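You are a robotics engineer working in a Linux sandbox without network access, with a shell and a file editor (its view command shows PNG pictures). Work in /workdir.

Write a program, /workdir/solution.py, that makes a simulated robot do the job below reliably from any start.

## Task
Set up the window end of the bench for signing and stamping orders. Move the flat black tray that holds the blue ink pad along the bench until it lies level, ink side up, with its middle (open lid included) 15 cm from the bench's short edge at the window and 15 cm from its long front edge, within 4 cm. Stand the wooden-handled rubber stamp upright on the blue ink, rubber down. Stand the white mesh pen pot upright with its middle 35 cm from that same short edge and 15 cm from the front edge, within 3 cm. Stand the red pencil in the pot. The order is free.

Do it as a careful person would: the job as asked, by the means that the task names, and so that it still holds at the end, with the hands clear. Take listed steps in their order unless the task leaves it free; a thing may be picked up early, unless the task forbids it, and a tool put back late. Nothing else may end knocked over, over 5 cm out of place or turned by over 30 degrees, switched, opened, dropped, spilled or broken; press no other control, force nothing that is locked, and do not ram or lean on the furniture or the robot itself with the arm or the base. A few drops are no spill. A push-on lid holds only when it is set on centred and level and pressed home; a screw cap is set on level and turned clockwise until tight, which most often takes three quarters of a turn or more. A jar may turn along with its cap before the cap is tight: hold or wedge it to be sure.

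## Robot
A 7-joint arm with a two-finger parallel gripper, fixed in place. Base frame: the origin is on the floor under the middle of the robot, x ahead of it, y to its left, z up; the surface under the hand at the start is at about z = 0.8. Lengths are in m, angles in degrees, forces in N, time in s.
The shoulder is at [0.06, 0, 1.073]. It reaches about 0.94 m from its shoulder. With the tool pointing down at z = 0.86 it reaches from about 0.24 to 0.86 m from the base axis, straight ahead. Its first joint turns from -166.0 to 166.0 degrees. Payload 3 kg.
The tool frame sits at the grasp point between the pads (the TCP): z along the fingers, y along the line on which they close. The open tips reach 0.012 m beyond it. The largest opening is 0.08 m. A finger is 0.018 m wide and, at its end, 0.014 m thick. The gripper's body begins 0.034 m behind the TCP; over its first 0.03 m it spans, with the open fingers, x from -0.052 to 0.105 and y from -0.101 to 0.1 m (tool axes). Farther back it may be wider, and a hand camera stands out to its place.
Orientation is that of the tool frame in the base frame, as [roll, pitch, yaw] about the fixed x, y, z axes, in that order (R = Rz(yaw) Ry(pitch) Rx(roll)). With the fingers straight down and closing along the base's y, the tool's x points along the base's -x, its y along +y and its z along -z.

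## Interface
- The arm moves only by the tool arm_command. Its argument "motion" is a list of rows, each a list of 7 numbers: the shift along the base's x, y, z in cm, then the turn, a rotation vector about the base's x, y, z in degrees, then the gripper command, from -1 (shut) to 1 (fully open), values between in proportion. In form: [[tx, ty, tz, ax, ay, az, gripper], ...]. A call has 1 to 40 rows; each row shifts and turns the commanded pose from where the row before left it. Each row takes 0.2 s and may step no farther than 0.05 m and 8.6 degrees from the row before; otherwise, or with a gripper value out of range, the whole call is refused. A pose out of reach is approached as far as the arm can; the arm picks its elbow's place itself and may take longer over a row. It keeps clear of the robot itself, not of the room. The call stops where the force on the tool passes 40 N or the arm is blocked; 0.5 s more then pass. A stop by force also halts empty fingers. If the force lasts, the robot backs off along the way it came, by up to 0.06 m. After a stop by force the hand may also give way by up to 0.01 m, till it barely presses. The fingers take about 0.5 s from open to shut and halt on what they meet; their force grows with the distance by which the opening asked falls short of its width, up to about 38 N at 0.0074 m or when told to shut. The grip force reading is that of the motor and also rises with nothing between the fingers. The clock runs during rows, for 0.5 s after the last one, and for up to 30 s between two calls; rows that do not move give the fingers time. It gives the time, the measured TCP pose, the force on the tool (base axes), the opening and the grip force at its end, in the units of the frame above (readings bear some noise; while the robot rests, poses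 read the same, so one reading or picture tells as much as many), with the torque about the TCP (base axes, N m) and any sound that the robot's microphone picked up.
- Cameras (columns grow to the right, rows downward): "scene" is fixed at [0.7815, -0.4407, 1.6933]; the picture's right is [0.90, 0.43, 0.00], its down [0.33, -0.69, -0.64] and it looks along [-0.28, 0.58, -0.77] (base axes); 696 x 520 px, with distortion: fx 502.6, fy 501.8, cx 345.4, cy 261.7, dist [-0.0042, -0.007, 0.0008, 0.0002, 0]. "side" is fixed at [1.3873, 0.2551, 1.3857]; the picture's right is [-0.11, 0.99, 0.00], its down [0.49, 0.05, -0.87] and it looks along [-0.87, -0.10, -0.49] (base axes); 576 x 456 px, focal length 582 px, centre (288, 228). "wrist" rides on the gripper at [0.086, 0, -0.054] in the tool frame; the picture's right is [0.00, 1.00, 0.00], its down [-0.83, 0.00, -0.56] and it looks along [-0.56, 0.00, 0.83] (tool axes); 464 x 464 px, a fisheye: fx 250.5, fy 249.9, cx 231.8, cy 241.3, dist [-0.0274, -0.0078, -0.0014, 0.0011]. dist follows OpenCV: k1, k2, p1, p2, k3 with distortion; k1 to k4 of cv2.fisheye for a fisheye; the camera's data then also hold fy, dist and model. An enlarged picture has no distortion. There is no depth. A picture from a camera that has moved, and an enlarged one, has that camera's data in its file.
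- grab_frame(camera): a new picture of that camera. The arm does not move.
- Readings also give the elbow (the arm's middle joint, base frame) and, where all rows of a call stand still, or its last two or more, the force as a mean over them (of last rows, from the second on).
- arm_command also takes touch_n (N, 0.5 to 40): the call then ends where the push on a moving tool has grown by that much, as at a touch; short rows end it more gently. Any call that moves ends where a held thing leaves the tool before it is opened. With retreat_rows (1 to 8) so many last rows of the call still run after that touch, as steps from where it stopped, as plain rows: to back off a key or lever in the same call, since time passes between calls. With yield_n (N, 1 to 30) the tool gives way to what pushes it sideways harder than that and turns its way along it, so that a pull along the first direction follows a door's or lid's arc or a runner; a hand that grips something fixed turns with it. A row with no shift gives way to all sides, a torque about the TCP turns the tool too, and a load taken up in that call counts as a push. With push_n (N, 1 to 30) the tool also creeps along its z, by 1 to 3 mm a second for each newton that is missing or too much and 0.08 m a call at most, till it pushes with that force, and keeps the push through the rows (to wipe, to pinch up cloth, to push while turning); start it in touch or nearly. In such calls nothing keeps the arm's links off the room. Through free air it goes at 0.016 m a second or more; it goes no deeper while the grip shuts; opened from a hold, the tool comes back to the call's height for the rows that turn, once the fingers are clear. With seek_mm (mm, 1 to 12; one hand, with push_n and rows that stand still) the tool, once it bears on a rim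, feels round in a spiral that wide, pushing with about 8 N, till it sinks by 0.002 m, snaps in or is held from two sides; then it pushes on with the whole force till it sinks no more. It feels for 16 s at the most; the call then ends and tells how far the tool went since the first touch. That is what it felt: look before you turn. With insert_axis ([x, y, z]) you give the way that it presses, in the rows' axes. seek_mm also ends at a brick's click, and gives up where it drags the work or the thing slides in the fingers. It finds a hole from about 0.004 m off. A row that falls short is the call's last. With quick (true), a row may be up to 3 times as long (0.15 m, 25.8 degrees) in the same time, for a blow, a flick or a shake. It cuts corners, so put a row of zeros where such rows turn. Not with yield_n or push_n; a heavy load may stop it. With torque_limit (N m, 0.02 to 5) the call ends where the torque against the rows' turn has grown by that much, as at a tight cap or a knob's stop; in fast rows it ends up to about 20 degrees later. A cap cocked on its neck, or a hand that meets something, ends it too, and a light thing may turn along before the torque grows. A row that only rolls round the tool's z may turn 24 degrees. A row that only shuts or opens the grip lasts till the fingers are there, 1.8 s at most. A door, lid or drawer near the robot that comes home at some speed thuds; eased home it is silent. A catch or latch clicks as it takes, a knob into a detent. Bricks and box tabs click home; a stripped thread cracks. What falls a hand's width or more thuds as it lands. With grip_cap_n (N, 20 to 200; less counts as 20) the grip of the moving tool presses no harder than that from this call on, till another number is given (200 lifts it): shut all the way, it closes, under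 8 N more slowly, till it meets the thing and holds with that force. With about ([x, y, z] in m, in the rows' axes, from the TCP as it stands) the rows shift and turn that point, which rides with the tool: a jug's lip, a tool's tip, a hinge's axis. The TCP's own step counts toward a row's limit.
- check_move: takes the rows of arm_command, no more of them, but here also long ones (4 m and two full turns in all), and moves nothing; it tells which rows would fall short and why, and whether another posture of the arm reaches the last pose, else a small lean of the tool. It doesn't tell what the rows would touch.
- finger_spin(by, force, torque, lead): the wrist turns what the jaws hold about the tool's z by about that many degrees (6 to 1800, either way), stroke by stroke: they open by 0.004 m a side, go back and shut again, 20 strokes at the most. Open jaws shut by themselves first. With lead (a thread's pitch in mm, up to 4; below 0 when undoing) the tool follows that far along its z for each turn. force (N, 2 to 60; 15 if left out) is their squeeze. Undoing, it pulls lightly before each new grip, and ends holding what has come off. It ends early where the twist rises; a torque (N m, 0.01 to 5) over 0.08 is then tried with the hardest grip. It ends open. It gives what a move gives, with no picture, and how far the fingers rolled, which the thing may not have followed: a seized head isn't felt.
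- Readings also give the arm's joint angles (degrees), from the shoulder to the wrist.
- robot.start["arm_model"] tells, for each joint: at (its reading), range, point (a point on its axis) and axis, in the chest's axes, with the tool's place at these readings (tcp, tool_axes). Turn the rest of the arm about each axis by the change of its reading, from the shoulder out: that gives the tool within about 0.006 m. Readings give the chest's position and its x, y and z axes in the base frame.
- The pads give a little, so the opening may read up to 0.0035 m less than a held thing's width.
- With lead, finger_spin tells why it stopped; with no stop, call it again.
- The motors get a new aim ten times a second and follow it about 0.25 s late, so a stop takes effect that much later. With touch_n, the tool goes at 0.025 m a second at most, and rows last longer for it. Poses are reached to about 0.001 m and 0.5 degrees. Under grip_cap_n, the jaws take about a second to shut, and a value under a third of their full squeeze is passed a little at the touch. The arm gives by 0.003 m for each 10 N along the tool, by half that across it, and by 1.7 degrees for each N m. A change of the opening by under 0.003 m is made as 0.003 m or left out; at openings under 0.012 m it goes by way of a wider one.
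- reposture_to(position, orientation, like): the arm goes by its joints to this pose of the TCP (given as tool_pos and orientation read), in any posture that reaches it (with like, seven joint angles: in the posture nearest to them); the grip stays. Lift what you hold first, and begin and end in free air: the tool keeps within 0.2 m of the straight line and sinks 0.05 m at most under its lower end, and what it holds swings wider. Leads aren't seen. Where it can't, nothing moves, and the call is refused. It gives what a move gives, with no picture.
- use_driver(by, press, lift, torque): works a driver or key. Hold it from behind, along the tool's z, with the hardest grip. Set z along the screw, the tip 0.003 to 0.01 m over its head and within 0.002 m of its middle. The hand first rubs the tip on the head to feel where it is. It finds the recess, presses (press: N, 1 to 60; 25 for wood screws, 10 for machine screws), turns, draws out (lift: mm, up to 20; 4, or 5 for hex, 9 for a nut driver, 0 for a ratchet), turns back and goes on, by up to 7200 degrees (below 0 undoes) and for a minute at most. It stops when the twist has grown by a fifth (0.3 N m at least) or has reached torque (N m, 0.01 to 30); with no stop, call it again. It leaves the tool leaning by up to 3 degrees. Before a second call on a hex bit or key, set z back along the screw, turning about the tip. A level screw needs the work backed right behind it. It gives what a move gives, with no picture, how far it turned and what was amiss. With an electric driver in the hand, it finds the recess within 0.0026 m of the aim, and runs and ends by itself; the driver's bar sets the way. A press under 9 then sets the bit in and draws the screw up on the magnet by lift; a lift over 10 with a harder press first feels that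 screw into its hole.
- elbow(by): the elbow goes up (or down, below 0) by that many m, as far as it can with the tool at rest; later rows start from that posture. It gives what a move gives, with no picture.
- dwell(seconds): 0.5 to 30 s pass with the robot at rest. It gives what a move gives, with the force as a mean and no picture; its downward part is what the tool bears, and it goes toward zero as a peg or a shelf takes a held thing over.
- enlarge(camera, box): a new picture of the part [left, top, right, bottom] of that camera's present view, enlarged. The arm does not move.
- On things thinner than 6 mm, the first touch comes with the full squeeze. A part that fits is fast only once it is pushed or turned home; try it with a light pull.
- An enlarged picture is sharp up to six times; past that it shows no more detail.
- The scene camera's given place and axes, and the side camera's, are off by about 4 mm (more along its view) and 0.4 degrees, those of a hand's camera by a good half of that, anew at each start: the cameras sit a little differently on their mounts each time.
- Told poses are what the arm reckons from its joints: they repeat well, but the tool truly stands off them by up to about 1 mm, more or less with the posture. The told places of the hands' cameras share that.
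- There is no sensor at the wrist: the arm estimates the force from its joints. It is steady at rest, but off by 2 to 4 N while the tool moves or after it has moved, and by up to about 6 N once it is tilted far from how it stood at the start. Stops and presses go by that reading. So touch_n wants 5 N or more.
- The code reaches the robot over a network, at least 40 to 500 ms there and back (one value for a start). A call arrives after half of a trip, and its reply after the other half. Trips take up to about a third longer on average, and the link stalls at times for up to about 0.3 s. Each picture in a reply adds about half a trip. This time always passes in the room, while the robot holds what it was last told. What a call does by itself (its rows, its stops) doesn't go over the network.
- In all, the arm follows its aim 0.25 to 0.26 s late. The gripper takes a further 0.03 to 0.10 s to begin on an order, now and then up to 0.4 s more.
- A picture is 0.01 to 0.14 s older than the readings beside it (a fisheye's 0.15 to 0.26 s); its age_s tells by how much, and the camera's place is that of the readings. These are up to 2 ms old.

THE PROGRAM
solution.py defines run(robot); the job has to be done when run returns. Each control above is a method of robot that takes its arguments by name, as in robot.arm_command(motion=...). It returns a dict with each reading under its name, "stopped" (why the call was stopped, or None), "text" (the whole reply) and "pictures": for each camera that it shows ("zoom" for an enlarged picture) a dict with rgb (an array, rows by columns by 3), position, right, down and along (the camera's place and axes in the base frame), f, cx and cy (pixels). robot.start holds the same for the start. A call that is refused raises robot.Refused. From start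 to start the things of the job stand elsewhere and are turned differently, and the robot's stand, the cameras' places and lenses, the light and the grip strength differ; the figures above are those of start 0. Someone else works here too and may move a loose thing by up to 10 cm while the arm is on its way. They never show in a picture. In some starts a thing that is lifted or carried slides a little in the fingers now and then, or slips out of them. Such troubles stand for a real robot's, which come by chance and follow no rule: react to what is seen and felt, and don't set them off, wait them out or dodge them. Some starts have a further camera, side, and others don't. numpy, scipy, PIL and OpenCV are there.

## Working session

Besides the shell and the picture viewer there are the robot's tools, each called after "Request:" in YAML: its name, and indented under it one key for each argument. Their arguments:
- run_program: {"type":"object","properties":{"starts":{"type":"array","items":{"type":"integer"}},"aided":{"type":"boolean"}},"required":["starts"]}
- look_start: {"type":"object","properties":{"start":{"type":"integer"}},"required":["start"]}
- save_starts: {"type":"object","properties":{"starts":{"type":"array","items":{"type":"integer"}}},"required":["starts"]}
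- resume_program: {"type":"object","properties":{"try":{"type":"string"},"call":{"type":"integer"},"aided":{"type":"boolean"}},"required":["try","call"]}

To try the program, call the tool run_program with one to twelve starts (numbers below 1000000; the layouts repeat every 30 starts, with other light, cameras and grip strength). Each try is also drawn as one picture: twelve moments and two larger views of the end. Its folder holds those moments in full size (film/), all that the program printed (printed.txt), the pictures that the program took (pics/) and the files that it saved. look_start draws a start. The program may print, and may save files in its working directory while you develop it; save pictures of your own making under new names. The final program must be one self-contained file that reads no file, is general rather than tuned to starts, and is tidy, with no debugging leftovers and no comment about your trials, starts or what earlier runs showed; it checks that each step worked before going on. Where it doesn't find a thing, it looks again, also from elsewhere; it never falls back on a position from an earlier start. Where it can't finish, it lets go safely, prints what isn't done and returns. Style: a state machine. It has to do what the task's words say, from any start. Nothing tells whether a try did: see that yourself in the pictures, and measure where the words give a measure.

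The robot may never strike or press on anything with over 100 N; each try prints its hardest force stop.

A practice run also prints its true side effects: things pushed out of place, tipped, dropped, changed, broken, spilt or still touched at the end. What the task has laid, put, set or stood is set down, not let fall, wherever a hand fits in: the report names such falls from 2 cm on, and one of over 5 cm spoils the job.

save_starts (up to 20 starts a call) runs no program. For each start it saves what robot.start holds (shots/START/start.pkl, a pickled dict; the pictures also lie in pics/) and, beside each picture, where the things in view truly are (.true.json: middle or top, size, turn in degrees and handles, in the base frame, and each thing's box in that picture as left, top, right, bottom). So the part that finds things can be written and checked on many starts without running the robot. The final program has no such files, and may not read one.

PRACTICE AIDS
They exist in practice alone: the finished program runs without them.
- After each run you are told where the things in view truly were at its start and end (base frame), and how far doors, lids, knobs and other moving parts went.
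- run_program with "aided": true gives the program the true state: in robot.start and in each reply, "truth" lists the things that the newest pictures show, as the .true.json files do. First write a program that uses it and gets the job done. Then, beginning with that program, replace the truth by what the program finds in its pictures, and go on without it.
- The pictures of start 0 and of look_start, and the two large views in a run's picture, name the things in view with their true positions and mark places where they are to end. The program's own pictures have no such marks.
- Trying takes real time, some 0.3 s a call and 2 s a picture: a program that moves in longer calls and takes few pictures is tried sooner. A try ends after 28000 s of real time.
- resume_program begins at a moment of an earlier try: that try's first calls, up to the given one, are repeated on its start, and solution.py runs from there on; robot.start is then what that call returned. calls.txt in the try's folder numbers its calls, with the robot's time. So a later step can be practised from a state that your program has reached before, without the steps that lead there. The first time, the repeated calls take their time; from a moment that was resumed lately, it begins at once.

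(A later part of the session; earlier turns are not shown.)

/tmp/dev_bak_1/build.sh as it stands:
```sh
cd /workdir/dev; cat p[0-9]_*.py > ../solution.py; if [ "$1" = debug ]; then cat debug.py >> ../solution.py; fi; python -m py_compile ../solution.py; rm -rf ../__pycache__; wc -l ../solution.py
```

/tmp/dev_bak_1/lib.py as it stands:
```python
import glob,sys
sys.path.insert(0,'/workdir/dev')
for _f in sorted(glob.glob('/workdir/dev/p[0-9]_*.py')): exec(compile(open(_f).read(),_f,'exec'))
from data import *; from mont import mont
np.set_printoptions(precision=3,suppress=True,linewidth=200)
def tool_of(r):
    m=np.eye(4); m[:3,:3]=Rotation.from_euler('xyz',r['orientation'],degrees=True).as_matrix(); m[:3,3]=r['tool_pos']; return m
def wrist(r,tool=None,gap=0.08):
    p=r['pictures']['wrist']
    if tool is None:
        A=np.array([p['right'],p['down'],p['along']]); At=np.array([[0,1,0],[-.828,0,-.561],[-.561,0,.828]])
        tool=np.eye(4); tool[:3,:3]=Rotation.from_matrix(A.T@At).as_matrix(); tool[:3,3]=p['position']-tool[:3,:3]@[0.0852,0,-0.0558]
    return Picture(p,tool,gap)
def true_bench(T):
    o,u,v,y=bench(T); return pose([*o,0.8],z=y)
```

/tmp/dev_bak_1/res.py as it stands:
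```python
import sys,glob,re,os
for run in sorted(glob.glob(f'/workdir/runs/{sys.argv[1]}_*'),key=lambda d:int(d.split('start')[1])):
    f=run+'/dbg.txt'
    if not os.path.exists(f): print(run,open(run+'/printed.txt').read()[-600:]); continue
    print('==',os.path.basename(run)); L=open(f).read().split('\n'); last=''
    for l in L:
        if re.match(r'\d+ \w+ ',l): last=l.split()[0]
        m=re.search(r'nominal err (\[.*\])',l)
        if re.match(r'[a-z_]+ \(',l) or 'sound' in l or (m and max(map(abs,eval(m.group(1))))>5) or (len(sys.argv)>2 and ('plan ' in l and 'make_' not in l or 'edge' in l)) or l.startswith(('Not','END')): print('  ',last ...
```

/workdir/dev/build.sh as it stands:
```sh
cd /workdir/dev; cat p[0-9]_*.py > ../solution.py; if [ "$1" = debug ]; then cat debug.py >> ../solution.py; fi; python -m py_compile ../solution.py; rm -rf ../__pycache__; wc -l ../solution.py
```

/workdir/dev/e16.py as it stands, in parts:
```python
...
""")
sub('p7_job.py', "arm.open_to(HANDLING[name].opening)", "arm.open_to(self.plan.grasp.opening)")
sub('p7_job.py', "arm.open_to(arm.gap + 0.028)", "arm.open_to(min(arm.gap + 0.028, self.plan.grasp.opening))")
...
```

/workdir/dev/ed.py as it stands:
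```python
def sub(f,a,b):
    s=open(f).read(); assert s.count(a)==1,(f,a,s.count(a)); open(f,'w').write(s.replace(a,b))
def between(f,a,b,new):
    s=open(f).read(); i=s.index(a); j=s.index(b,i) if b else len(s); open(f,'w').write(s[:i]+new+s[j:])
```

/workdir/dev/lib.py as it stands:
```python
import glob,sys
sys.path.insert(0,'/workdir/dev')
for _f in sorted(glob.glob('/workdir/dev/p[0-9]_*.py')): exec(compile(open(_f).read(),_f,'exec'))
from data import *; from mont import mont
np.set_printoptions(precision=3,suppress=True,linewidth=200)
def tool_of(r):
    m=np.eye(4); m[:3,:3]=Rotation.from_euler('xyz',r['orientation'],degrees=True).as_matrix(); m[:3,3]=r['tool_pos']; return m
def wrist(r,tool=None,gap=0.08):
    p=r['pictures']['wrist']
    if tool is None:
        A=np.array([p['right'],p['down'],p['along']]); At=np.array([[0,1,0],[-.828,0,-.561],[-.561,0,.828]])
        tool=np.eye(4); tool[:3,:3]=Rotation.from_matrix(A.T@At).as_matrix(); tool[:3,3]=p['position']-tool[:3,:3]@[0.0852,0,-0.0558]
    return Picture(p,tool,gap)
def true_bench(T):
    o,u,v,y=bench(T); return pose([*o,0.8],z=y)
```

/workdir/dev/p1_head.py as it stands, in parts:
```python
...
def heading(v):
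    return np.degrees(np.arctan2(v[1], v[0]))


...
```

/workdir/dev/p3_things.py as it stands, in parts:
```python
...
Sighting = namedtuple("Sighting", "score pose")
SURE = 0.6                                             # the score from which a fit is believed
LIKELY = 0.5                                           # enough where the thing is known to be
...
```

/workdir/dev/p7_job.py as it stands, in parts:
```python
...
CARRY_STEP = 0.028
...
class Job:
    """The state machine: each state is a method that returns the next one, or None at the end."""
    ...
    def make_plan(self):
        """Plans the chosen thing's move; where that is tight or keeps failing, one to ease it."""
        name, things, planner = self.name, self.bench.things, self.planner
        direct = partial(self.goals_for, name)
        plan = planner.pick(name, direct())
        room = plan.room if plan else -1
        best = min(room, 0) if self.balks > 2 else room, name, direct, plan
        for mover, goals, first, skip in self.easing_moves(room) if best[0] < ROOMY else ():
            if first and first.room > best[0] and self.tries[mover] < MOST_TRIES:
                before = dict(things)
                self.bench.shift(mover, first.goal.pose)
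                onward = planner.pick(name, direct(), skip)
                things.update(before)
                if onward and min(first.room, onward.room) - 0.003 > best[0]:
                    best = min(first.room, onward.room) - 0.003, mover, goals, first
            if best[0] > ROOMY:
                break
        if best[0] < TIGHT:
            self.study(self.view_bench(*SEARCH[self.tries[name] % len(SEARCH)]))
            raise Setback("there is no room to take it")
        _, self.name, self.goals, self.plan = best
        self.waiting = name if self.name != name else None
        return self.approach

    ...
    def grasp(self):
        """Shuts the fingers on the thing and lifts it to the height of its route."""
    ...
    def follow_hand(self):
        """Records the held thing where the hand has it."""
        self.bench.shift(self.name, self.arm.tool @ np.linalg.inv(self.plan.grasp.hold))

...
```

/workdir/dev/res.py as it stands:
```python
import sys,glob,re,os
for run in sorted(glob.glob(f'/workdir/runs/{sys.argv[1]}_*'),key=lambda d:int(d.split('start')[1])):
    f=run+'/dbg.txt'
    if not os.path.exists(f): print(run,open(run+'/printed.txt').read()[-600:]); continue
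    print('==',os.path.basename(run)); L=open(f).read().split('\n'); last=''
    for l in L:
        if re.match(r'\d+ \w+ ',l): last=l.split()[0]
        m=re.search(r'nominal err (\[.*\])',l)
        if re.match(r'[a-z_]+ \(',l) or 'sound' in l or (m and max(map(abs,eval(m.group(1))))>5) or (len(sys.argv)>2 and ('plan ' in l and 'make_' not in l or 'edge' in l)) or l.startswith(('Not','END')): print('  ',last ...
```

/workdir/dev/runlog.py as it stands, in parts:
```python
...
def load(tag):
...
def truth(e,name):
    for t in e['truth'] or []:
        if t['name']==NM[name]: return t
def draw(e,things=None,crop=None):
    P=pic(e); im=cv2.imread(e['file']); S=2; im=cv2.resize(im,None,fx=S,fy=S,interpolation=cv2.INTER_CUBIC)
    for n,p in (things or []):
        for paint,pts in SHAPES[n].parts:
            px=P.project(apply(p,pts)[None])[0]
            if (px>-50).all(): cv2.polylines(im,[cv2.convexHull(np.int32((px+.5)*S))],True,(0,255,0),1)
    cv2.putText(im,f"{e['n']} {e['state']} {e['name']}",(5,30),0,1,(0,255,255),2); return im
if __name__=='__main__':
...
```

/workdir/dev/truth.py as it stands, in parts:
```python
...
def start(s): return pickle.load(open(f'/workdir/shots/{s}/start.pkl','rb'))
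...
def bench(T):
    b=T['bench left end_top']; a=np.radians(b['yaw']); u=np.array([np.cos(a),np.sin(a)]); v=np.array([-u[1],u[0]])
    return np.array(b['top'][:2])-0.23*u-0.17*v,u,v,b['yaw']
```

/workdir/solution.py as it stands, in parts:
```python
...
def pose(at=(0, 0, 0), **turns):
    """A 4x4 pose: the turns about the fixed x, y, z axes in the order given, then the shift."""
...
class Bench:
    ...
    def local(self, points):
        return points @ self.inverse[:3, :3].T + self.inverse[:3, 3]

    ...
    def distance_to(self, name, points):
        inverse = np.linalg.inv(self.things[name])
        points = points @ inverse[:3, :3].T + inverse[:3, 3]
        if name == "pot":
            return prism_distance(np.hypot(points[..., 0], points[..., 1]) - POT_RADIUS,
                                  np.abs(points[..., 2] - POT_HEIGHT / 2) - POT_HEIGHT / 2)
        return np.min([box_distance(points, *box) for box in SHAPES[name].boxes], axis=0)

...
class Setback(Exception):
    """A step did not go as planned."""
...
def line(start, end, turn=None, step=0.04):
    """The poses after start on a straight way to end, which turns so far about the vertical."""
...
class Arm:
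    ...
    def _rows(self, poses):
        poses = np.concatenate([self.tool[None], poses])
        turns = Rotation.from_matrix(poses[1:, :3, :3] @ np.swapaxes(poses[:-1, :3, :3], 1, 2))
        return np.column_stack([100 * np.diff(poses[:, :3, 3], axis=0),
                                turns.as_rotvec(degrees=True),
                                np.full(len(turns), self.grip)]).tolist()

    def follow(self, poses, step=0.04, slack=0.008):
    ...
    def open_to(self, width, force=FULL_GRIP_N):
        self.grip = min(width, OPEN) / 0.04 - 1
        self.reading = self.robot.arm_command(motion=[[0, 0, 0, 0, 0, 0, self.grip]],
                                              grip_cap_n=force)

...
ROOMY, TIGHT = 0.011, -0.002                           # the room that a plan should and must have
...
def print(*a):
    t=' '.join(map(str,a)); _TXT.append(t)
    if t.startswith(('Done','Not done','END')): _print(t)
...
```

View /workdir/m1.png

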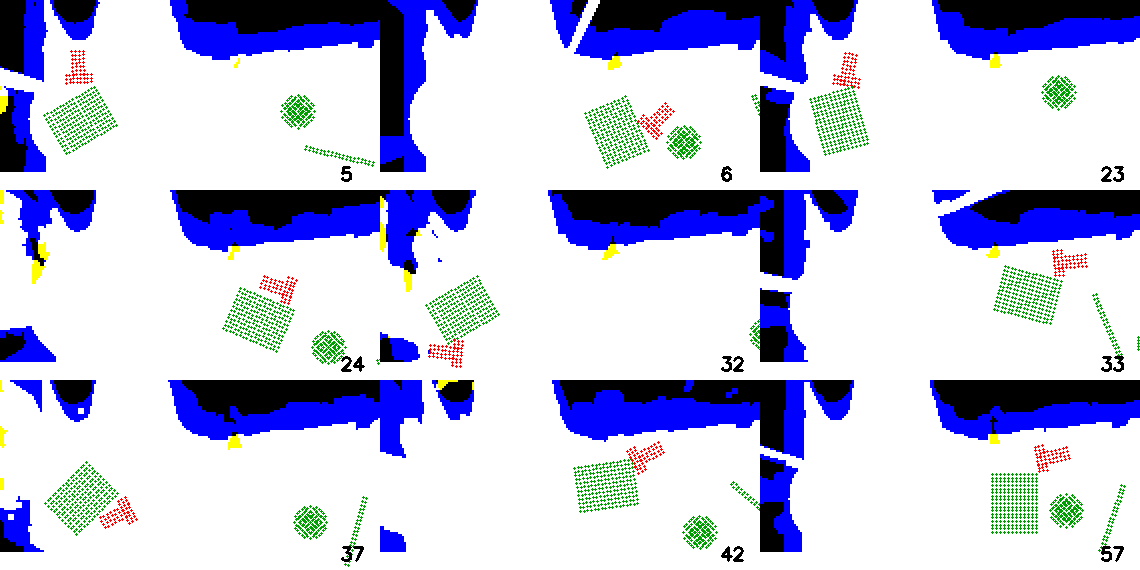

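```bash
cd /workdir/dev && cat > e17.py <<'EOF'
from ed import *
sub('p7_job.py', """                if onward and min(first.room, onward.room) - 0.003 > best[0]:
                    best = min(first.room, onward.room) - 0.003, mover, goals, first
""", """                eased = min(first.room, onward.room) if onward else -1
                if eased > best[0] + 0.003 * (best[0] >= TIGHT):
                    best = eased, mover, goals, first
""")
EOF
python e17.py; cat > fault.py <<'EOF'

_carry=Job.carry
def _faulty(s):
    done=_J.setdefault('faults',set()); rng=np.random.default_rng(int(abs(s.robot.start['pictures']['scene']['position'][0])*1e6)+len(done))
    route=s.plan.route
    if s.name not in done and len(route)>2 and s.name in ('stamp','pencil'):
        fine=np.concatenate([line(a,b,step=0.004) for a,b in zip([s.arm.tool,*route],route)]); th=fine@np.linalg.inv(s.plan.grasp.hold); k=None
        if s.name=='stamp':
            p=th[:,:3,3].copy(); p[:,2]=0.804; d=s.bench.distance_to('tray',p); hit=np.flatnonzero(d<rng.uniform(0.0,0.045))
            if len(hit) and hit[0]>3: k=hit[0]
        elif s.plan.goal.pose[2,3]>0.85:
            up=np.flatnonzero(th[:,2,3]>0.86); k=up[int(rng.uniform(0.05,0.9)*len(up))]
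        if k is not None:
            done.add(s.name); a=max(k-21,0)
            if a: s.arm.follow(fine[:a+1][::-7][::-1],CARRY_STEP)
            rows=s.arm._rows(fine[a:k+8:7][1:] if a else fine[:k+8][::-7][::-1])
            for r in rows[-2:]: r[6]=0.3 if s.name=='stamp' else -0.5
            s.arm.reading=s.robot.arm_command(motion=rows); s.arm.grip=rows[-1][6]
            s.follow_hand(); s.arm.open_to(0.07); s.arm.reading=dict(s.arm.reading); s.set_down=lambda: None
            print('fault (%s): at'%s.name,s.bench.local(th[k,:3,3]).round(3).tolist())
            raise Setback('injected')
    s.__dict__.pop('set_down',None)
    return _carry(s)
_faulty.__name__='carry'
Job.carry=_faulty
EOF
sh build.sh debug; cat fault.py >> ../solution.py; python -m py_compile ../solution.py; rm -rf ../__pycache__
```

```text
1768 ../solution.py
```

Request:
run_program:
  starts: [99,100,101,102,103,104]
  aided: true

```text
start 99: the program ran to its end; ended at 538 s after 340 calls; force stops 0; side effects: none; picture: runs/038_start99/film.png
truly, at the start (base frame, m): ink pad middle [0.531, 0.204, 0.808], turned -67.0 degrees; bench left end top [0.361, 0.488, 0.8], turned -45.0 degrees; rubber stamp middle [0.462, 0.528, 0.839], turned -43.0 degrees; ink pad top [0.498, 0.19, 0.814], turned -67.0 degrees; pen pot middle [0.66, 0.081, 0.849], turned -56.0 degrees; pencil middle [0.723, -0.016, 0.804], turned -150.0 degrees
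truly, at the end (base frame, m): ink pad middle [0.295, 0.528, 0.808], turned 45.0 degrees; bench left end top [0.361, 0.488, 0.8], turned -45.0 degrees; rubber stamp middle [0.326, 0.497, 0.853], turned 47.0 degrees; ink pad top [0.32, 0.503, 0.814], turned 45.0 degrees; pen pot middle [0.434, 0.386, 0.849], turned -52.0 degrees; pencil middle [0.385, 0.533, 0.804], turned 113.0 degrees; measuring jug middle [0.474, 0.757, 0.872], turned 155.0 degrees; wooden clapper middle [0.622, 0.721, 0.822], turned 48.0 degrees
truly, parts that move: water mist bottle trigger turns from 0 (shut) to 20 (open) degrees: -0 at the start, -0 to -0 on the way, -0 at the end
Not done: the pencil is not standing in the pot.
END t 537.8 tries {'tray': 1, 'stamp': 3, 'pot': 1, 'pencil': 12} cpu 103

start 100: the program ran to its end; ended at 394 s after 256 calls; force stops 0; side effects: none; picture: runs/038_start100/film.png
truly, at the start (base frame, m): ink pad middle [0.466, 0.187, 0.808], turned 80.0 degrees; bench left end top [0.29, 0.488, 0.8], turned -45.0 degrees; rubber stamp middle [0.496, 0.429, 0.839], turned 2.0 degrees; ink pad top [0.502, 0.181, 0.814], turned 80.0 degrees; pen pot middle [0.743, 0.088, 0.849], turned 137.0 degrees; pencil middle [0.69, -0.045, 0.804], turned -101.0 degrees
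truly, at the end (base frame, m): ink pad middle [0.215, 0.531, 0.808], turned 60.0 degrees; bench left end top [0.29, 0.488, 0.8], turned -45.0 degrees; rubber stamp middle [0.243, 0.511, 0.853], turned -118.0 degrees; ink pad top [0.247, 0.513, 0.814], turned 60.0 degrees; pen pot middle [0.361, 0.387, 0.849], turned 138.0 degrees; pencil middle [0.352, 0.4, 0.876], turned 119.0 degrees; measuring jug middle [0.403, 0.757, 0.872], turned 155.0 degrees; wooden clapper middle [0.552, 0.721, 0.822], turned 48.0 degrees
truly, parts that move: water mist bottle trigger turns from 0 (shut) to 20 (open) degrees: -0 at the start, -0 to -0 on the way, -0 at the end
Done.
END t 393.2 tries {'tray': 1, 'stamp': 4, 'pot': 1, 'pencil': 3} cpu 37

start 101: the program ran to its end; ended at 425 s after 302 calls; force stops 0; side effects: none; picture: runs/038_start101/film.png
truly, at the start (base frame, m): ink pad middle [0.625, 0.15, 0.808], turned 58.0 degrees; bench left end top [0.361, 0.559, 0.8], turned -45.0 degrees; rubber stamp middle [0.468, 0.247, 0.839], turned -120.0 degrees; ink pad top [0.655, 0.132, 0.814], turned 58.0 degrees; pen pot middle [0.765, 0.006, 0.849], turned -149.0 degrees; pencil middle [0.873, 0.059, 0.804], turned 143.0 degrees
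truly, at the end (base frame, m): ink pad middle [0.295, 0.596, 0.808], turned 0.0 degrees; bench left end top [0.361, 0.559, 0.8], turned -45.0 degrees; rubber stamp middle [0.292, 0.558, 0.853], turned -175.0 degrees; ink pad top [0.295, 0.56, 0.814], turned 0.0 degrees; pen pot middle [0.436, 0.455, 0.849], turned -164.0 degrees; pencil middle [0.45, 0.448, 0.875], turned 160.0 degrees; measuring jug middle [0.474, 0.827, 0.872], turned 155.0 degrees; wooden clapper middle [0.622, 0.792, 0.822], turned 48.0 degrees
truly, parts that move: water mist bottle trigger turns from 0 (shut) to 20 (open) degrees: -0 at the start, -0 to -0 on the way, -0 at the end
Done.
END t 425.2 tries {'stamp': 3, 'tray': 1, 'pot': 3, 'pencil': 7} cpu 55

start 102: the program ran to its end; ended at 546 s after 361 calls; force stops 0; side effects: none; picture: runs/038_start102/film.png
truly, at the start (base frame, m): ink pad middle [0.572, 0.297, 0.808], turned 54.0 degrees; bench left end top [0.361, 0.488, 0.8], turned -45.0 degrees; rubber stamp middle [0.44, 0.26, 0.839], turned -90.0 degrees; ink pad top [0.601, 0.276, 0.814], turned 54.0 degrees; pen pot middle [0.655, 0.047, 0.849], turned 6.0 degrees; pencil middle [0.804, -0.011, 0.804], turned 94.0 degrees
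truly, at the end (base frame, m): ink pad middle [0.288, 0.531, 0.808], turned 60.0 degrees; bench left end top [0.361, 0.488, 0.8], turned -45.0 degrees; rubber stamp middle [0.313, 0.514, 0.853], turned 60.0 degrees; ink pad top [0.319, 0.513, 0.814], turned 60.0 degrees; pen pot middle [0.433, 0.389, 0.849], turned 33.0 degrees; pencil middle [0.418, 0.394, 0.876], turned 177.0 degrees; measuring jug middle [0.474, 0.757, 0.872], turned 155.0 degrees; wooden clapper middle [0.622, 0.721, 0.822], turned 48.0 degrees
truly, parts that move: water mist bottle trigger turns from 0 (shut) to 20 (open) degrees: -0 at the start, -0 to -0 on the way, -0 at the end
Done.
END t 545.7 tries {'stamp': 7, 'tray': 1, 'pot': 2, 'pencil': 3} cpu 85

start 103: the program ran to its end; ended at 384 s after 248 calls; force stops 0; side effects: none; picture: runs/038_start103/film.png
truly, at the start (base frame, m): ink pad middle [0.501, 0.275, 0.808], turned 154.0 degrees; bench left end top [0.325, 0.594, 0.8], turned -45.0 degrees; rubber stamp middle [0.46, 0.438, 0.839], turned 174.0 degrees; ink pad top [0.517, 0.308, 0.814], turned 154.0 degrees; pen pot middle [0.702, 0.292, 0.849], turned 132.0 degrees; pencil middle [0.943, 0.013, 0.804], turned 76.0 degrees
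truly, at the end (base frame, m): ink pad middle [0.26, 0.634, 0.808], turned 150.0 degrees; bench left end top [0.325, 0.594, 0.8], turned -45.0 degrees; rubber stamp middle [0.279, 0.661, 0.853], turned 151.0 degrees; ink pad top [0.278, 0.665, 0.814], turned 150.0 degrees; pen pot middle [0.399, 0.493, 0.849], turned 135.0 degrees; pencil middle [0.388, 0.506, 0.876], turned 136.0 degrees; measuring jug middle [0.438, 0.863, 0.872], turned 155.0 degrees; wooden clapper middle [0.587, 0.827, 0.822], turned 48.0 degrees
truly, parts that move: water mist bottle trigger turns from 0 (shut) to 20 (open) degrees: -0 at the start, -0 to -0 on the way, -0 at the end
Done.
END t 384.1 tries {'stamp': 3, 'tray': 1, 'pot': 1, 'pencil': 4} cpu 35

start 104: the program ran to its end; ended at 422 s after 292 calls; force stops 0; side effects: none; picture: runs/038_start104/film.png
truly, at the start (base frame, m): ink pad middle [0.518, 0.18, 0.808], turned 21.0 degrees; bench left end top [0.325, 0.523, 0.8], turned -45.0 degrees; rubber stamp middle [0.525, 0.457, 0.839], turned 146.0 degrees; ink pad top [0.532, 0.147, 0.814], turned 21.0 degrees; pen pot middle [0.758, 0.047, 0.849], turned -22.0 degrees; pencil middle [0.792, -0.055, 0.804], turned -152.0 degrees
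truly, at the end (base frame, m): ink pad middle [0.256, 0.568, 0.808], turned 75.0 degrees; bench left end top [0.325, 0.523, 0.8], turned -45.0 degrees; rubber stamp middle [0.289, 0.56, 0.853], turned -105.0 degrees; ink pad top [0.291, 0.558, 0.814], turned 75.0 degrees; pen pot middle [0.394, 0.428, 0.849], turned -15.0 degrees; pencil middle [0.387, 0.442, 0.876], turned 121.0 degrees; measuring jug middle [0.438, 0.792, 0.872], turned 155.0 degrees; wooden clapper middle [0.587, 0.757, 0.822], turned 48.0 degrees
truly, parts that move: water mist bottle trigger turns from 0 (shut) to 20 (open) degrees: -0 at the start, -0 to -0 on the way, -0 at the end
Done.
END t 421.5 tries {'tray': 1, 'stamp': 3, 'pot': 1, 'pencil': 7} cpu 33
```

```bash
cd /workdir/dev && python res.py 038 | grep -v "nominal\|left the tool; the commanded pose is now the measured one \[" | uniq -f1 -c | cut -c1-150
```

```text
      1 == 038_start99
      1    74 carry (stamp): row 2 steps farther than a row can; nothing moved
      1    163 fault (pencil): at [0.349, 0.159, 0.203]
      1    163 carry (pencil): injected
      1    196 approach (pencil): it is not under the hand
      4    219 rake (pencil): the fingers met something on the way down
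      1    275 approach (pencil): it has moved
      2    297 rake (pencil): the fingers met something on the way down
      2    321 make_plan (pencil): there is no room to take it
      1    340 Not done: the pencil is not standing in the pot.
      1    340 END t 537.8 tries {'tray': 1, 'stamp': 3, 'pot': 1, 'pencil': 12} cpu 103
      1 == 038_start100
      1    100 carry (stamp): row 1 steps farther than a row can; nothing moved
      1    192 fault (pencil): at [0.518, 0.14, 0.122]
      1    192 carry (pencil): injected
      1    256 END t 393.2 tries {'tray': 1, 'stamp': 4, 'pot': 1, 'pencil': 3} cpu 37
      1 == 038_start101
      1    42 fault (stamp): at [0.678, 0.136, 0.033]
      1    42 carry (stamp): injected
      1    134 carry (pot): it has slid in the fingers
      1    228 fault (pencil): at [0.403, 0.141, 0.203]
      1    228 carry (pencil): injected
      1    256 carry (pencil): stopped in row 12: the held thing left the tool; the commanded pose is now the measured one
      1    284 carry (pencil): stopped in row 16: the held thing left the tool; the commanded pose is now the measured one
      1    302 END t 425.2 tries {'stamp': 3, 'tray': 1, 'pot': 3, 'pencil': 7} cpu 55
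      1 == 038_start102
      1    40 fault (stamp): at [0.43, 0.153, 0.033]
      1    40 carry (stamp): injected
      1    156 fault (pencil): at [0.443, 0.161, 0.203]
      1    156 carry (pencil): injected
      1    361 END t 545.7 tries {'stamp': 7, 'tray': 1, 'pot': 2, 'pencil': 3} cpu 85
      1 == 038_start103
      1    40 fault (stamp): at [0.499, 0.128, 0.033]
      1    40 carry (stamp): injected
      1    196 fault (pencil): at [0.549, 0.14, 0.122]
      1    196 carry (pencil): injected
      1    248 END t 384.1 tries {'stamp': 3, 'tray': 1, 'pot': 1, 'pencil': 4} cpu 35
      1 == 038_start104
      1    72 carry (stamp): row 1 steps farther than a row can; nothing moved
      1    169 carry (pencil): stopped in row 7: the held thing left the tool; the commanded pose is now the measured one
      1    197 carry (pencil): stopped in row 40: the held thing left the tool; the commanded pose is now the measured one
      1    221 carry (pencil): stopped in row 17: the held thing left the tool; the commanded pose is now the measured one
      1    252 swing (pencil): 3.5 -> 0.25
      1    292 END t 421.5 tries {'tray': 1, 'stamp': 3, 'pot': 1, 'pencil': 7} cpu 33
```

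```bash
cd /workdir/runs && f(){ sed -n "/^$2 /,\$p" 038_start$1/dbg.txt | grep -v "touch\|held gap\|reposture\|make_plan\|arm_command\|feel left\|edge" | sed 's/ j=.*//; s/ cpu.*//; s/; the commanded.*//' | cut -c1-90 | tr -s ' ' | tr '\n' ';' | cut -c1-$3; echo; echo; }; f 102 '1[0-9][0-9] review pot' 3000; f 104 '1[0-9][0-9] inspect pencil' 2000; f 101 '2[0-9][0-9] recover pencil' 1200
```

```text
141 review pot t=202; pot at [0.349, 0.15, 0.0] tilt 0 err [2, 1, 0];144 inspect pencil t=204; plan pencil cost 1.05 room 12 to [0.34, 0.15, 0.08] tilt 22/44 n 30;148 approach pencil t=210;156 grasp pencil t=222;fault (pencil): at [0.443, 0.161, 0.203];carry (pencil): injected;166 recover pencil t=243;167 review pencil t=244; pencil at [0.358, 0.242, 0.004] tilt 0 err [4, 14, 0];177 inspect pencil t=259; pencil at [0.362, 0.234, 0.004] tilt 0 err [2, 5, 0]; plan pencil cost 2.18 room 2 to [0.34, 0.15, 0.08] tilt 22/44 n 22;180 approach pencil t=264;188 grasp pencil t=277;203 place pencil t=301;208 review pencil t=316; pencil at [0.333, 0.153, 0.075] tilt 53 err [0, 2, -1];211 check pencil t=319; pencil at [0.336, 0.151, 0.078] tilt 56 err [1, -2, 2];219 search stamp t=335; stamp at [0.528, 0.259, 0.016] tilt 90 err [5, -1, 0];227 inspect stamp t=345; plan stamp cost 0.64 room 24 to [0.59, 0.1, 0.02] tilt 0/0 n 12;230 approach stamp t=349;238 grasp stamp t=360;251 place stamp t=378;255 review stamp t=387; stamp at [0.588, 0.101, 0.016] tilt 90 err [4, 1, 0];258 inspect stamp t=389; plan stamp cost 1.95 room 15 to [0.59, 0.1, 0.0] tilt 45/45 n 18;262 approach stamp t=394;271 grasp stamp t=410;284 place stamp t=430;288 review stamp t=438; stamp at [0.591, 0.1, 0.0] tilt 0 err [1, 0, 0];295 inspect stamp t=450; plan stamp cost 0.89 room 0 to [0.18, 0.16, 0.01] tilt 0/0 n 18;298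 approach stamp t=454;306 grasp stamp t=467;319 place stamp t=487;323 review stamp t=495; pot at [0.323, 0.158, 0.0] tilt 0 err [4, -2, 0]; pencil at [0.317, 0.144, 0.076] tilt 55 err [6, -7, 0]; stamp at [0.18, 0.157, 0.014] tilt 0 err [1, 1, 0];326 inspect pot t=497; pencil at [0.307, 0.147, 0.074] tilt 52 err [2, 2, -2]; plan pot cost 0.28 room 13 to [0.35, 0.15, 0.0] tilt 0/0 n 3;330 approach pot t=502;337 grasp pot t=511;347 place pot t=525;351 review pot t=534; pencil at [0.334, 0.147, 0.074] tilt 53 err [-1, 5, -2]; pot at [0.352, 0.154, 0.0] tilt 0 err [1, 3, 0];354 check pot t=536;361 finish None t=546;Done.;END t 545.7 tries {'stamp': 7, 'tray': 1, 'pot': 2, 'pencil': 3};


155 inspect pencil t=209; plan pencil cost 0.48 room 45 to [0.89, 0.1, 0.0] tilt 0/0 n 14;161 approach pencil t=219;169 grasp pencil t=229;carry (pencil): stopped in row 7: the held thing left the tool;179 recover pencil t=244;182 review pencil t=248; pencil at [0.949, 0.133, 0.004] tilt 0 err [0, 5, 0];185 inspect pencil t=250; plan pencil cost 1.41 room 24 to [0.36, 0.15, 0.08] tilt 12/54 n 32;189 approach pencil t=255;197 grasp pencil t=264;carry (pencil): stopped in row 40: the held thing left the tool;203 recover pencil t=283;206 review pencil t=286; pencil at [0.586, 0.127, 0.004] tilt 0 err [-6, 2, 0];209 inspect pencil t=288; plan pencil cost 0.96 room 24 to [0.33, 0.15, 0.08] tilt 22/44 n 18;213 approach pencil t=297;221 grasp pencil t=308;carry (pencil): stopped in row 17: the held thing left the tool;231 recover pencil t=326;232 review pencil t=327; pencil at [0.466, 0.072, 0.004] tilt 0 err [-1, 4, 0];240 inspect pencil t=339; plan pencil cost 1.46 room 18 to [0.33, 0.16, 0.08] tilt 32/34 n 38;244 approach pencil t=344;252 grasp pencil t=355;swing (pencil): 3.5 -> 0.25;276 place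 pencil t=389;281 review pencil t=405; pencil at [0.325, 0.153, 0.074] tilt 52 err [-7, 6, -2];284 check pencil t=407; pencil at [0.331, 0.157, 0.076] tilt 55 err [-1, 4, 0];292 finish None t=422;Done.;END t 421.5 tries {'tray': 1, 'stamp': 3, 'pot': 1, 'pencil': 7};


238 recover pencil t=330;239 review pencil t=332; pencil at [0.4, 0.1, 0.004] tilt 0 err [3, 0, 0];245 inspect pencil t=340; plan pencil cost 1.59 room 20 to [0.36, 0.16, 0.08] tilt 32/34 n 23;248 approach pencil t=343;256 grasp pencil t=355;carry (pencil): stopped in row 12: the held thing left the tool;266 recover pencil t=372;269 review pencil t=374; pencil at [0.431, 0.098, 0.004] tilt 0 err [1, -1, 0];272 inspect pencil t=376; plan pencil cost 1.54 room 22 to [0.36, 0.16, 0.08] tilt 22/44 n 16;276 approach pencil t=380; pencil at [0.423, 0.096, 0.004] tilt 0 err [-6, 3, 0];284 grasp pencil t=394;carry (pencil): stopped in row 16: the held thing left the tool;292 recover pencil t=410;293 review pencil t=411; pencil at [0.366, 0.157, 0.075] tilt 54 err [2, 2, 0];296 check pencil t=413; pencil at [0.364, 0.153, 0.082] tilt 62 err [-2, 0, 7];302 finish None t=425;Done.;END t 425.2 tries {'stamp': 3, 'tray': 1, 'pot': 3, 'pencil': 7};
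```

```bash
cd /workdir/runs && sed -n '/fault (pencil/,$p' 038_start99/dbg.txt | grep -v "touch\|held gap\|reposture\|make_plan \|arm_command\|edge\|recover\|inspect" | sed 's/ t=.*//; s/ cpu.*//; s/; the commanded.*//' | cut -c1-90 | tr -s ' ' | tr '\n' ';' | cut -c1-2600; echo; sed -n '/fault (stamp/,/make_plan pot/p' 038_start102/dbg.txt | grep -v "touch\|held gap\|reposture\|make_plan \|arm_command\|edge\|recover" | sed 's/ t=.*//; s/ cpu.*//; s/; the commanded.*//' | cut -c1-90 | tr -s ' ' | tr '\n' ';' | cut -c1-1200; cd ../dev; python - <<'EOF'
from runlog import *
ims=[]
for tag,ns in (('038_start99',(175,194,218)),('038_start102',(50,56,66))):
    D,L=load(tag)
    for n in ns:
        e=[e for e in L if e['n']>=n and e['cam']=='wrist'][0]; im=cv2.imread(e['file'])[:380]; cv2.putText(im,f"{e['n']} {e['state']}",(5,20),0,.6,(255,255,255),2); ims.append(im)
cv2.imwrite('/workdir/m1.png',np.vstack([np.hstack(ims[:3]),np.hstack(ims[3:])]))
EOF
```

```text
fault (pencil): at [0.349, 0.159, 0.203];carry (pencil): injected;174 review pencil;185 search pencil; pencil at [0.216, 0.219, 0.004] tilt 0 err [4, -3, 0]; plan pencil cost 1.26 room -1 to [0.23, 0.27, 0.0] tilt 0/0 n RAKE;196 approach pencil;approach (pencil): it is not under the hand; plan pencil cost 1.25 room -1 to [0.23, 0.27, 0.0] tilt 0/0 n RAKE;210 approach pencil;219 rake pencil; feel left 21.3 z 0.8278 f [-2.6, -0.5, 2.3];rake (pencil): the fingers met something on the way down; pencil at [0.215, 0.22, 0.004] tilt 0 err [4, -2, 0]; plan pencil cost 1.46 room -0 to [0.23, 0.27, 0.0] tilt 0/0 n RAKE;227 approach pencil; pot at [0.352, 0.144, 0.0] tilt 0 err [-2, -5, 0];235 rake pencil; feel left 21.5 z 0.8280 f [-0.1, 0.4, 5.0];rake (pencil): the fingers met something on the way down; pencil at [0.215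, 0.22, 0.004] tilt 0 err [4, -2, 0]; plan pencil cost 1.46 room -0 to [0.23, 0.27, 0.0] tilt 0/0 n RAKE;243 approach pencil;251 rake pencil; feel left 21.7 z 0.8282 f [1.0, 0.0, 5.2];rake (pencil): the fingers met something on the way down; plan pencil cost 1.76 room -0 to [0.23, 0.27, 0.0] tilt 0/0 n RAKE;259 approach pencil;267 rake pencil; feel left 21.5 z 0.8280 f [-0.2, -0.2, 3.5];rake (pencil): the fingers met something on the way down; pencil at [0.216, 0.22, 0.004] tilt 0 err [4, -2, 0]; plan pencil cost 1.82 room -1 to [0.23, 0.27, 0.0] tilt 0/0 n RAKE;275 approach pencil; pencil at [0.198, 0.231, 0.004] tilt 0 err [0, 18, 0];approach (pencil): it has moved; pencil at [0.214, 0.22, 0.004] tilt 0 err [4, -1, 0]; plan pencil cost 2.06 room -0 to [0.23, 0.27, 0.0] tilt 0/0 n RAKE;289 approach pencil; pencil at [0.216, 0.212, 0.004] tilt 0 err [-1, -7, 0];297 rake pencil; feel left 21.2 z 0.8277 f [1.4, -1.8, 3.8];rake (pencil): the fingers met something on the way down; pencil at [0.215, 0.22, 0.004] tilt 0 err [4, -2, 0]; plan pencil cost 2.06 room -0 to [0.23, 0.27, 0.0] tilt 0/0 n RAKE;305 approach pencil;313 rake pencil; feel left 21.4 z 0.8279 f [0.5, -1.3, 0.6];rake (pencil): the fingers met something on the way down;333 check pencil;340 finish None;Not done: the pencil is not standing in the pot.;END t 537.8 tries {'tray': 1, 'stamp': 3, 'pot': 1, 'pencil': 12};

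fault (stamp): at [0.43, 0.153, 0.033];carry (stamp): injected;50 review stamp; stamp at [0.423, 0.12, 0.0] tilt 0 err [-2, 1, 0];53 inspect tray; plan stamp cost 0.28 room 17 to [0.55, 0.19, 0.01] tilt 0/0 n 7;57 approach stamp;65 grasp stamp; feel left 0.8 z 0.8553 f [0.2, -0.6, 1.2];75 place stamp; feel left 0.2 z 0.8782 f [-0.7, 0.5, 0.5]; feel left 24.8 z 0.8698 f [-1.0, -0.2, 2.0];79 review stamp; stamp at [0.552, 0.188, 0.014] tilt 0 err [0, 1, 0];82 inspect tray; plan tray cost 0.10 room 22 to [0.15, 0.15, 0.0] tilt 0/0 n 16;86 approach tray;94 grasp tray; feel left 5.3 z 0.8163 f [-0.6, -1.4, 1.1];108 place tray;110 review tray; tray at [0.15, 0.151, 0.0] tilt 0 err [1, 0, 0];113 inspect pot;
```

View /workdir/m1.png

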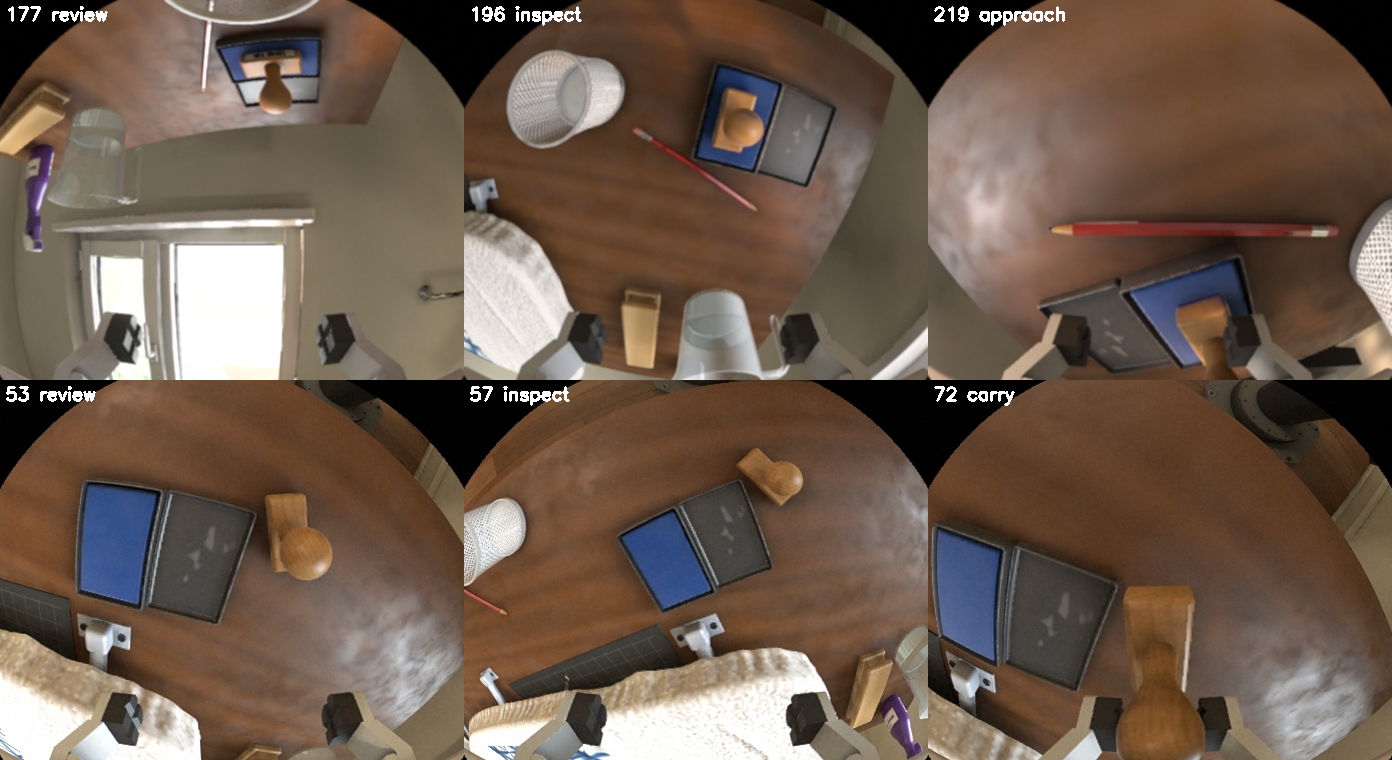

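```bash
cd /workdir/dev; python - <<'EOF'
from runlog import *
ims=[]
D,L=load('038_start102')
for e in L:
    if 82<=e['n']<=113 and e['cam']=='wrist':
        t=truth(e,'stamp'); tr=truth(e,'tray')
        print(e['n'],e['state'],e['tool'][:3,3],round(heading(e['tool'][:3,0])),'believed',e['things'].get('stamp',pose())[:3,3],'true',[ (x['name'],x['centre']) for x in e['truth'] if x['name'] in('rubber stamp','ink pad')])
        im=cv2.resize(cv2.imread(e['file']),(348,348)); cv2.putText(im,f"{e['n']} {e['state']}",(5,20),0,.6,(255,255,255),2); ims.append(im)
ims+=[0*ims[0]]*(-len(ims)%4)
cv2.imwrite('/workdir/m1.png',np.vstack([np.hstack(ims[i:i+4]) for i in range(0,len(ims),4)]))
EOF
```

```text
Traceback (most recent call last):
  File "<stdin>", line 7, in <module>
KeyError: 'centre'
```

View /workdir/m1.png

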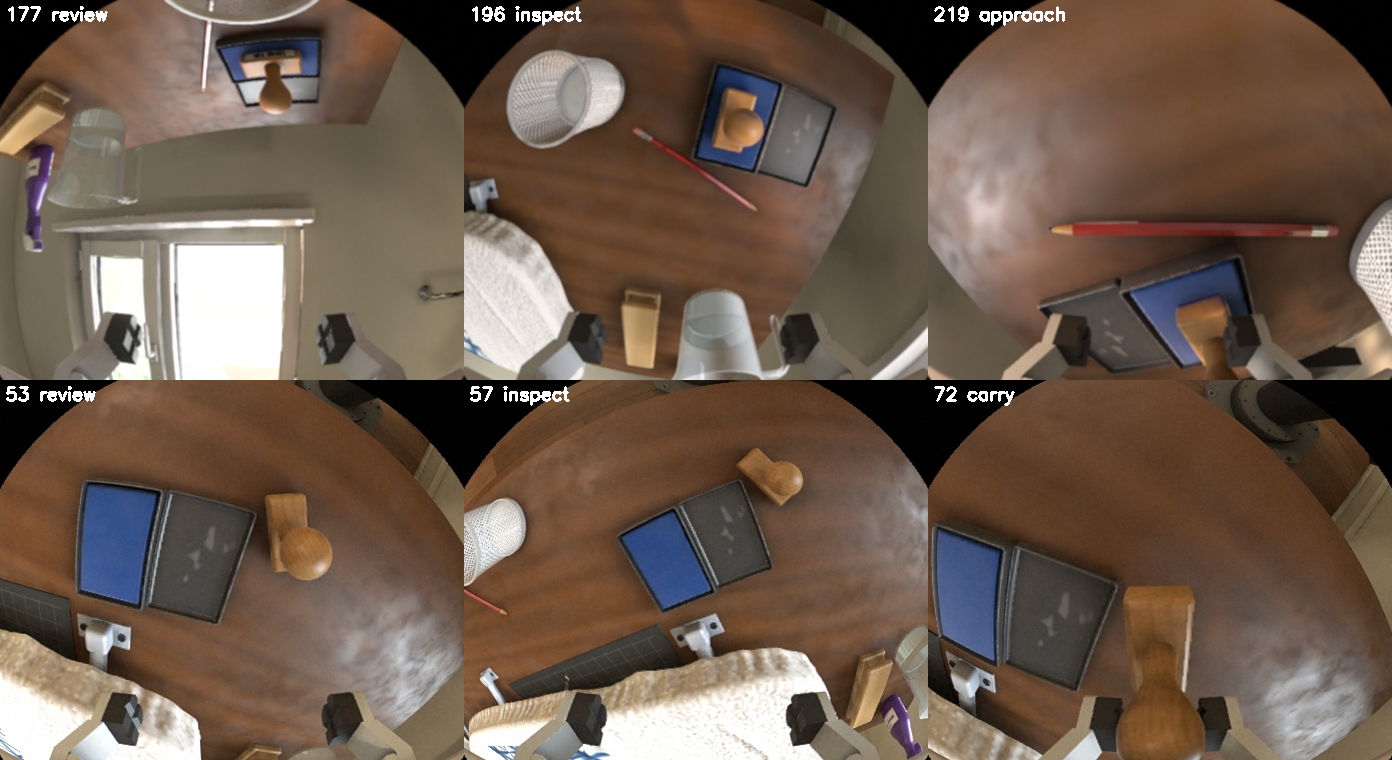

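```bash
cd /workdir/dev; python - <<'EOF'
from runlog import *
ims=[]
D,L=load('038_start102')
for e in L:
    if 82<=e['n']<=113 and e['cam']=='wrist':
        print(e['n'],e['state'],e['tool'][:3,3],round(heading(e['tool'][:3,0])),'believed',e['things'].get('stamp',pose())[:3,3],'true',[ (x['name'][:3],x.get('centre')) for x in e['truth'] if x['name'] in('rubber stamp','ink pad') and 'centre' in x])
        im=cv2.resize(cv2.imread(e['file']),(300,300)); cv2.putText(im,f"{e['n']} {e['state']}",(5,20),0,.6,(255,255,255),2); ims.append(im)
ims+=[0*ims[0]]*(-len(ims)%4)
cv2.imwrite('/workdir/m1.png',np.vstack([np.hstack(ims[i:i+4]) for i in range(0,len(ims),4)]))
EOF
```

```text
82 review [0.601 0.277 0.98 ] -126 believed [0. 0. 0.] true [('ink', [0.572, 0.297, 0.808]), ('rub', [0.6, 0.273, 0.853])]
86 inspect [0.572 0.297 1.02 ] -150 believed [0.6   0.274 0.814] true [('ink', [0.572, 0.297, 0.808]), ('rub', [0.6, 0.273, 0.853])]
91 approach [0.512 0.275 0.926] -35 believed [0.602 0.273 0.814] true [('ink', [0.572, 0.297, 0.808]), ('rub', [0.6, 0.273, 0.853])]
94 approach [0.512 0.274 0.868] -35 believed [0.601 0.275 0.814] true [('ink', [0.572, 0.297, 0.808]), ('rub', [0.6, 0.273, 0.853])]
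102 carry [0.511 0.274 0.817] -36 believed [0.602 0.275 0.814] true [('ink', [0.572, 0.296, 0.808]), ('rub', [0.6, 0.272, 0.853])]
105 carry [0.38  0.381 0.817] -33 believed [0.602 0.275 0.814] true [('ink', [0.44, 0.406, 0.808]), ('rub', [0.653, 0.248, 0.816])]
108 carry [0.23  0.502 0.817] -30 believed [0.471 0.386 0.815] true [('ink', [0.288, 0.531, 0.808]), ('rub', [0.653, 0.248, 0.816])]
113 review [0.231 0.503 0.927] -30 believed [0.32  0.512 0.814] true [('ink', [0.288, 0.531, 0.808]), ('rub', [0.653, 0.248, 0.816])]
```

View /workdir/m1.png

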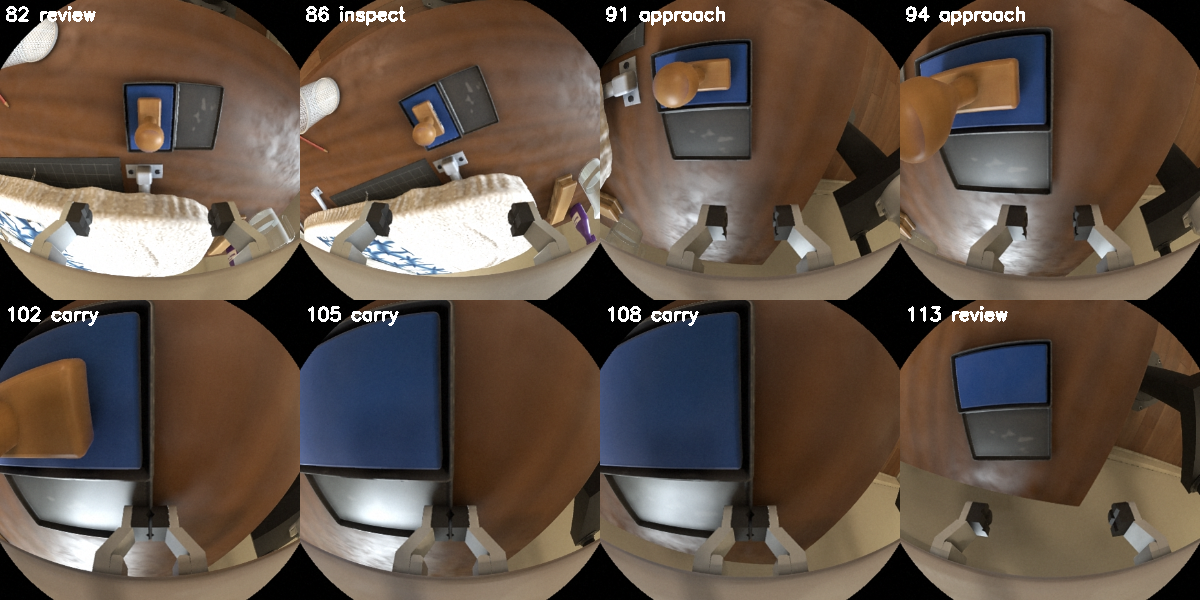

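```bash
cd /workdir && cat > solution.py <<'EOF'
import numpy as np
def run(robot):
    d=np.array([-13.1,10.7,0])/8
    for k in range(4):
        r=robot.arm_command(motion=[[*d.tolist(),0,0,0.4,-1]]*(8 if k==0 else 0) or [[0,0,0,0,0,0,-1]])
        g=robot.grab_frame(camera='scene')
        print(r['t'],r['tool_pos'],r['wrist_force'],[(t['name'],t.get('centre')) for t in g['truth'] if 'stamp' in t['name']])
        break
EOF
```

```text
(no output)
```

Request:
resume_program:
  try: "038_start102"
  call: 102
  aided: true

```text
start 102: the program ran to its end; ended at 148 s after 2 calls; force stops 0; side effects: ink pad is still touched; picture: runs/039_start102/film.png
truly, at the start (base frame, m): ink pad middle [0.572, 0.297, 0.808], turned 54.0 degrees; bench left end top [0.361, 0.488, 0.8], turned -45.0 degrees; rubber stamp middle [0.44, 0.26, 0.839], turned -90.0 degrees; ink pad top [0.601, 0.276, 0.814], turned 54.0 degrees; pen pot middle [0.655, 0.047, 0.849], turned 6.0 degrees; pencil middle [0.804, -0.011, 0.804], turned 94.0 degrees
truly, at the end (base frame, m): ink pad middle [0.44, 0.407, 0.808], turned 57.0 degrees; bench left end top [0.361, 0.488, 0.8], turned -45.0 degrees; rubber stamp middle [0.47, 0.386, 0.853], turned -124.0 degrees; ink pad top [0.47, 0.388, 0.814], turned 57.0 degrees; pen pot middle [0.655, 0.047, 0.849], turned 6.0 degrees; pencil middle [0.804, -0.011, 0.804], turned 94.0 degrees; measuring jug middle [0.474, 0.757, 0.872], turned 155.0 degrees; wooden clapper middle [0.622, 0.721, 0.822], turned 48.0 degrees
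truly, parts that move: water mist bottle trigger turns from 0 (shut) to 20 (open) degrees: -0 at the start, -0 to -0 on the way, -0 at the end
147.5 [0.3802, 0.381, 0.8174] [0.4, -0.4, 0.2] [('rubber stamp', [0.47, 0.386, 0.853])]
```

```bash
cd /workdir && cat > solution.py <<'EOF'
import numpy as np
def run(robot):
    d=np.array([-13.1,10.7,0])/24
    r=robot.arm_command(motion=[[*d.tolist(),0,0,0.13,-1]]*24)
    g=robot.grab_frame(camera='scene')
    print(r['t'],r['tool_pos'],r['wrist_force'],[(t['name'],t.get('centre')) for t in g['truth'] if 'stamp' in t['name']])
EOF
```

```text
(no output)
```

Request:
resume_program:
  try: "038_start102"
  call: 102
  aided: true

```text
start 102: the program ran to its end; ended at 151 s after 2 calls; force stops 0; side effects: ink pad is still touched; picture: runs/040_start102/film.png
truly, at the start (base frame, m): ink pad middle [0.572, 0.297, 0.808], turned 54.0 degrees; bench left end top [0.361, 0.488, 0.8], turned -45.0 degrees; rubber stamp middle [0.44, 0.26, 0.839], turned -90.0 degrees; ink pad top [0.601, 0.276, 0.814], turned 54.0 degrees; pen pot middle [0.655, 0.047, 0.849], turned 6.0 degrees; pencil middle [0.804, -0.011, 0.804], turned 94.0 degrees
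truly, at the end (base frame, m): ink pad middle [0.439, 0.407, 0.808], turned 57.0 degrees; bench left end top [0.361, 0.488, 0.8], turned -45.0 degrees; rubber stamp middle [0.47, 0.388, 0.853], turned -124.0 degrees; ink pad top [0.469, 0.388, 0.814], turned 57.0 degrees; pen pot middle [0.655, 0.047, 0.849], turned 6.0 degrees; pencil middle [0.804, -0.011, 0.804], turned 94.0 degrees; measuring jug middle [0.474, 0.757, 0.872], turned 155.0 degrees; wooden clapper middle [0.622, 0.721, 0.822], turned 48.0 degrees
150.9 [0.3793, 0.3815, 0.817] [0.3, 0.0, 0.1] [('rubber stamp', [0.47, 0.388, 0.853])]
```

```bash
cd /workdir && sed -n 100,106p runs/038_start102/calls.txt | tr '\n' ';'; cat > solution.py <<'EOF'
import numpy as np
def run(robot):
    d=np.array([-13.1,10.7,0])/7
    r=robot.arm_command(motion=[[0.05,0,0,0,0,0.5,-1]]+[[*d.tolist(),0,0,0.4,-1]]*7)
    g=robot.grab_frame(camera='scene')
    print(r['t'],r['tool_pos'],r['wrist_force'],[(t['name'],t.get('centre')) for t in g['truth'] if 'stamp' in t['name']])
    for k in range(6):
        s=(-1)**(k+1)*(1+0.1*k)
        r=robot.arm_command(motion=[[*(s*d).tolist(),0,0,0,-1]]*3)
        g=robot.grab_frame(camera='scene')
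        print(s,r['tool_pos'],[(t.get('centre')) for t in g['truth'] if 'stamp' in t['name']])
EOF
```

```text
100 144.0 s arm_command;101 145.1 s dwell;102 145.2 s grab_frame;103 148.4 s arm_command;104 149.5 s dwell;105 149.6 s grab_frame;106 152.5 s arm_command;
```

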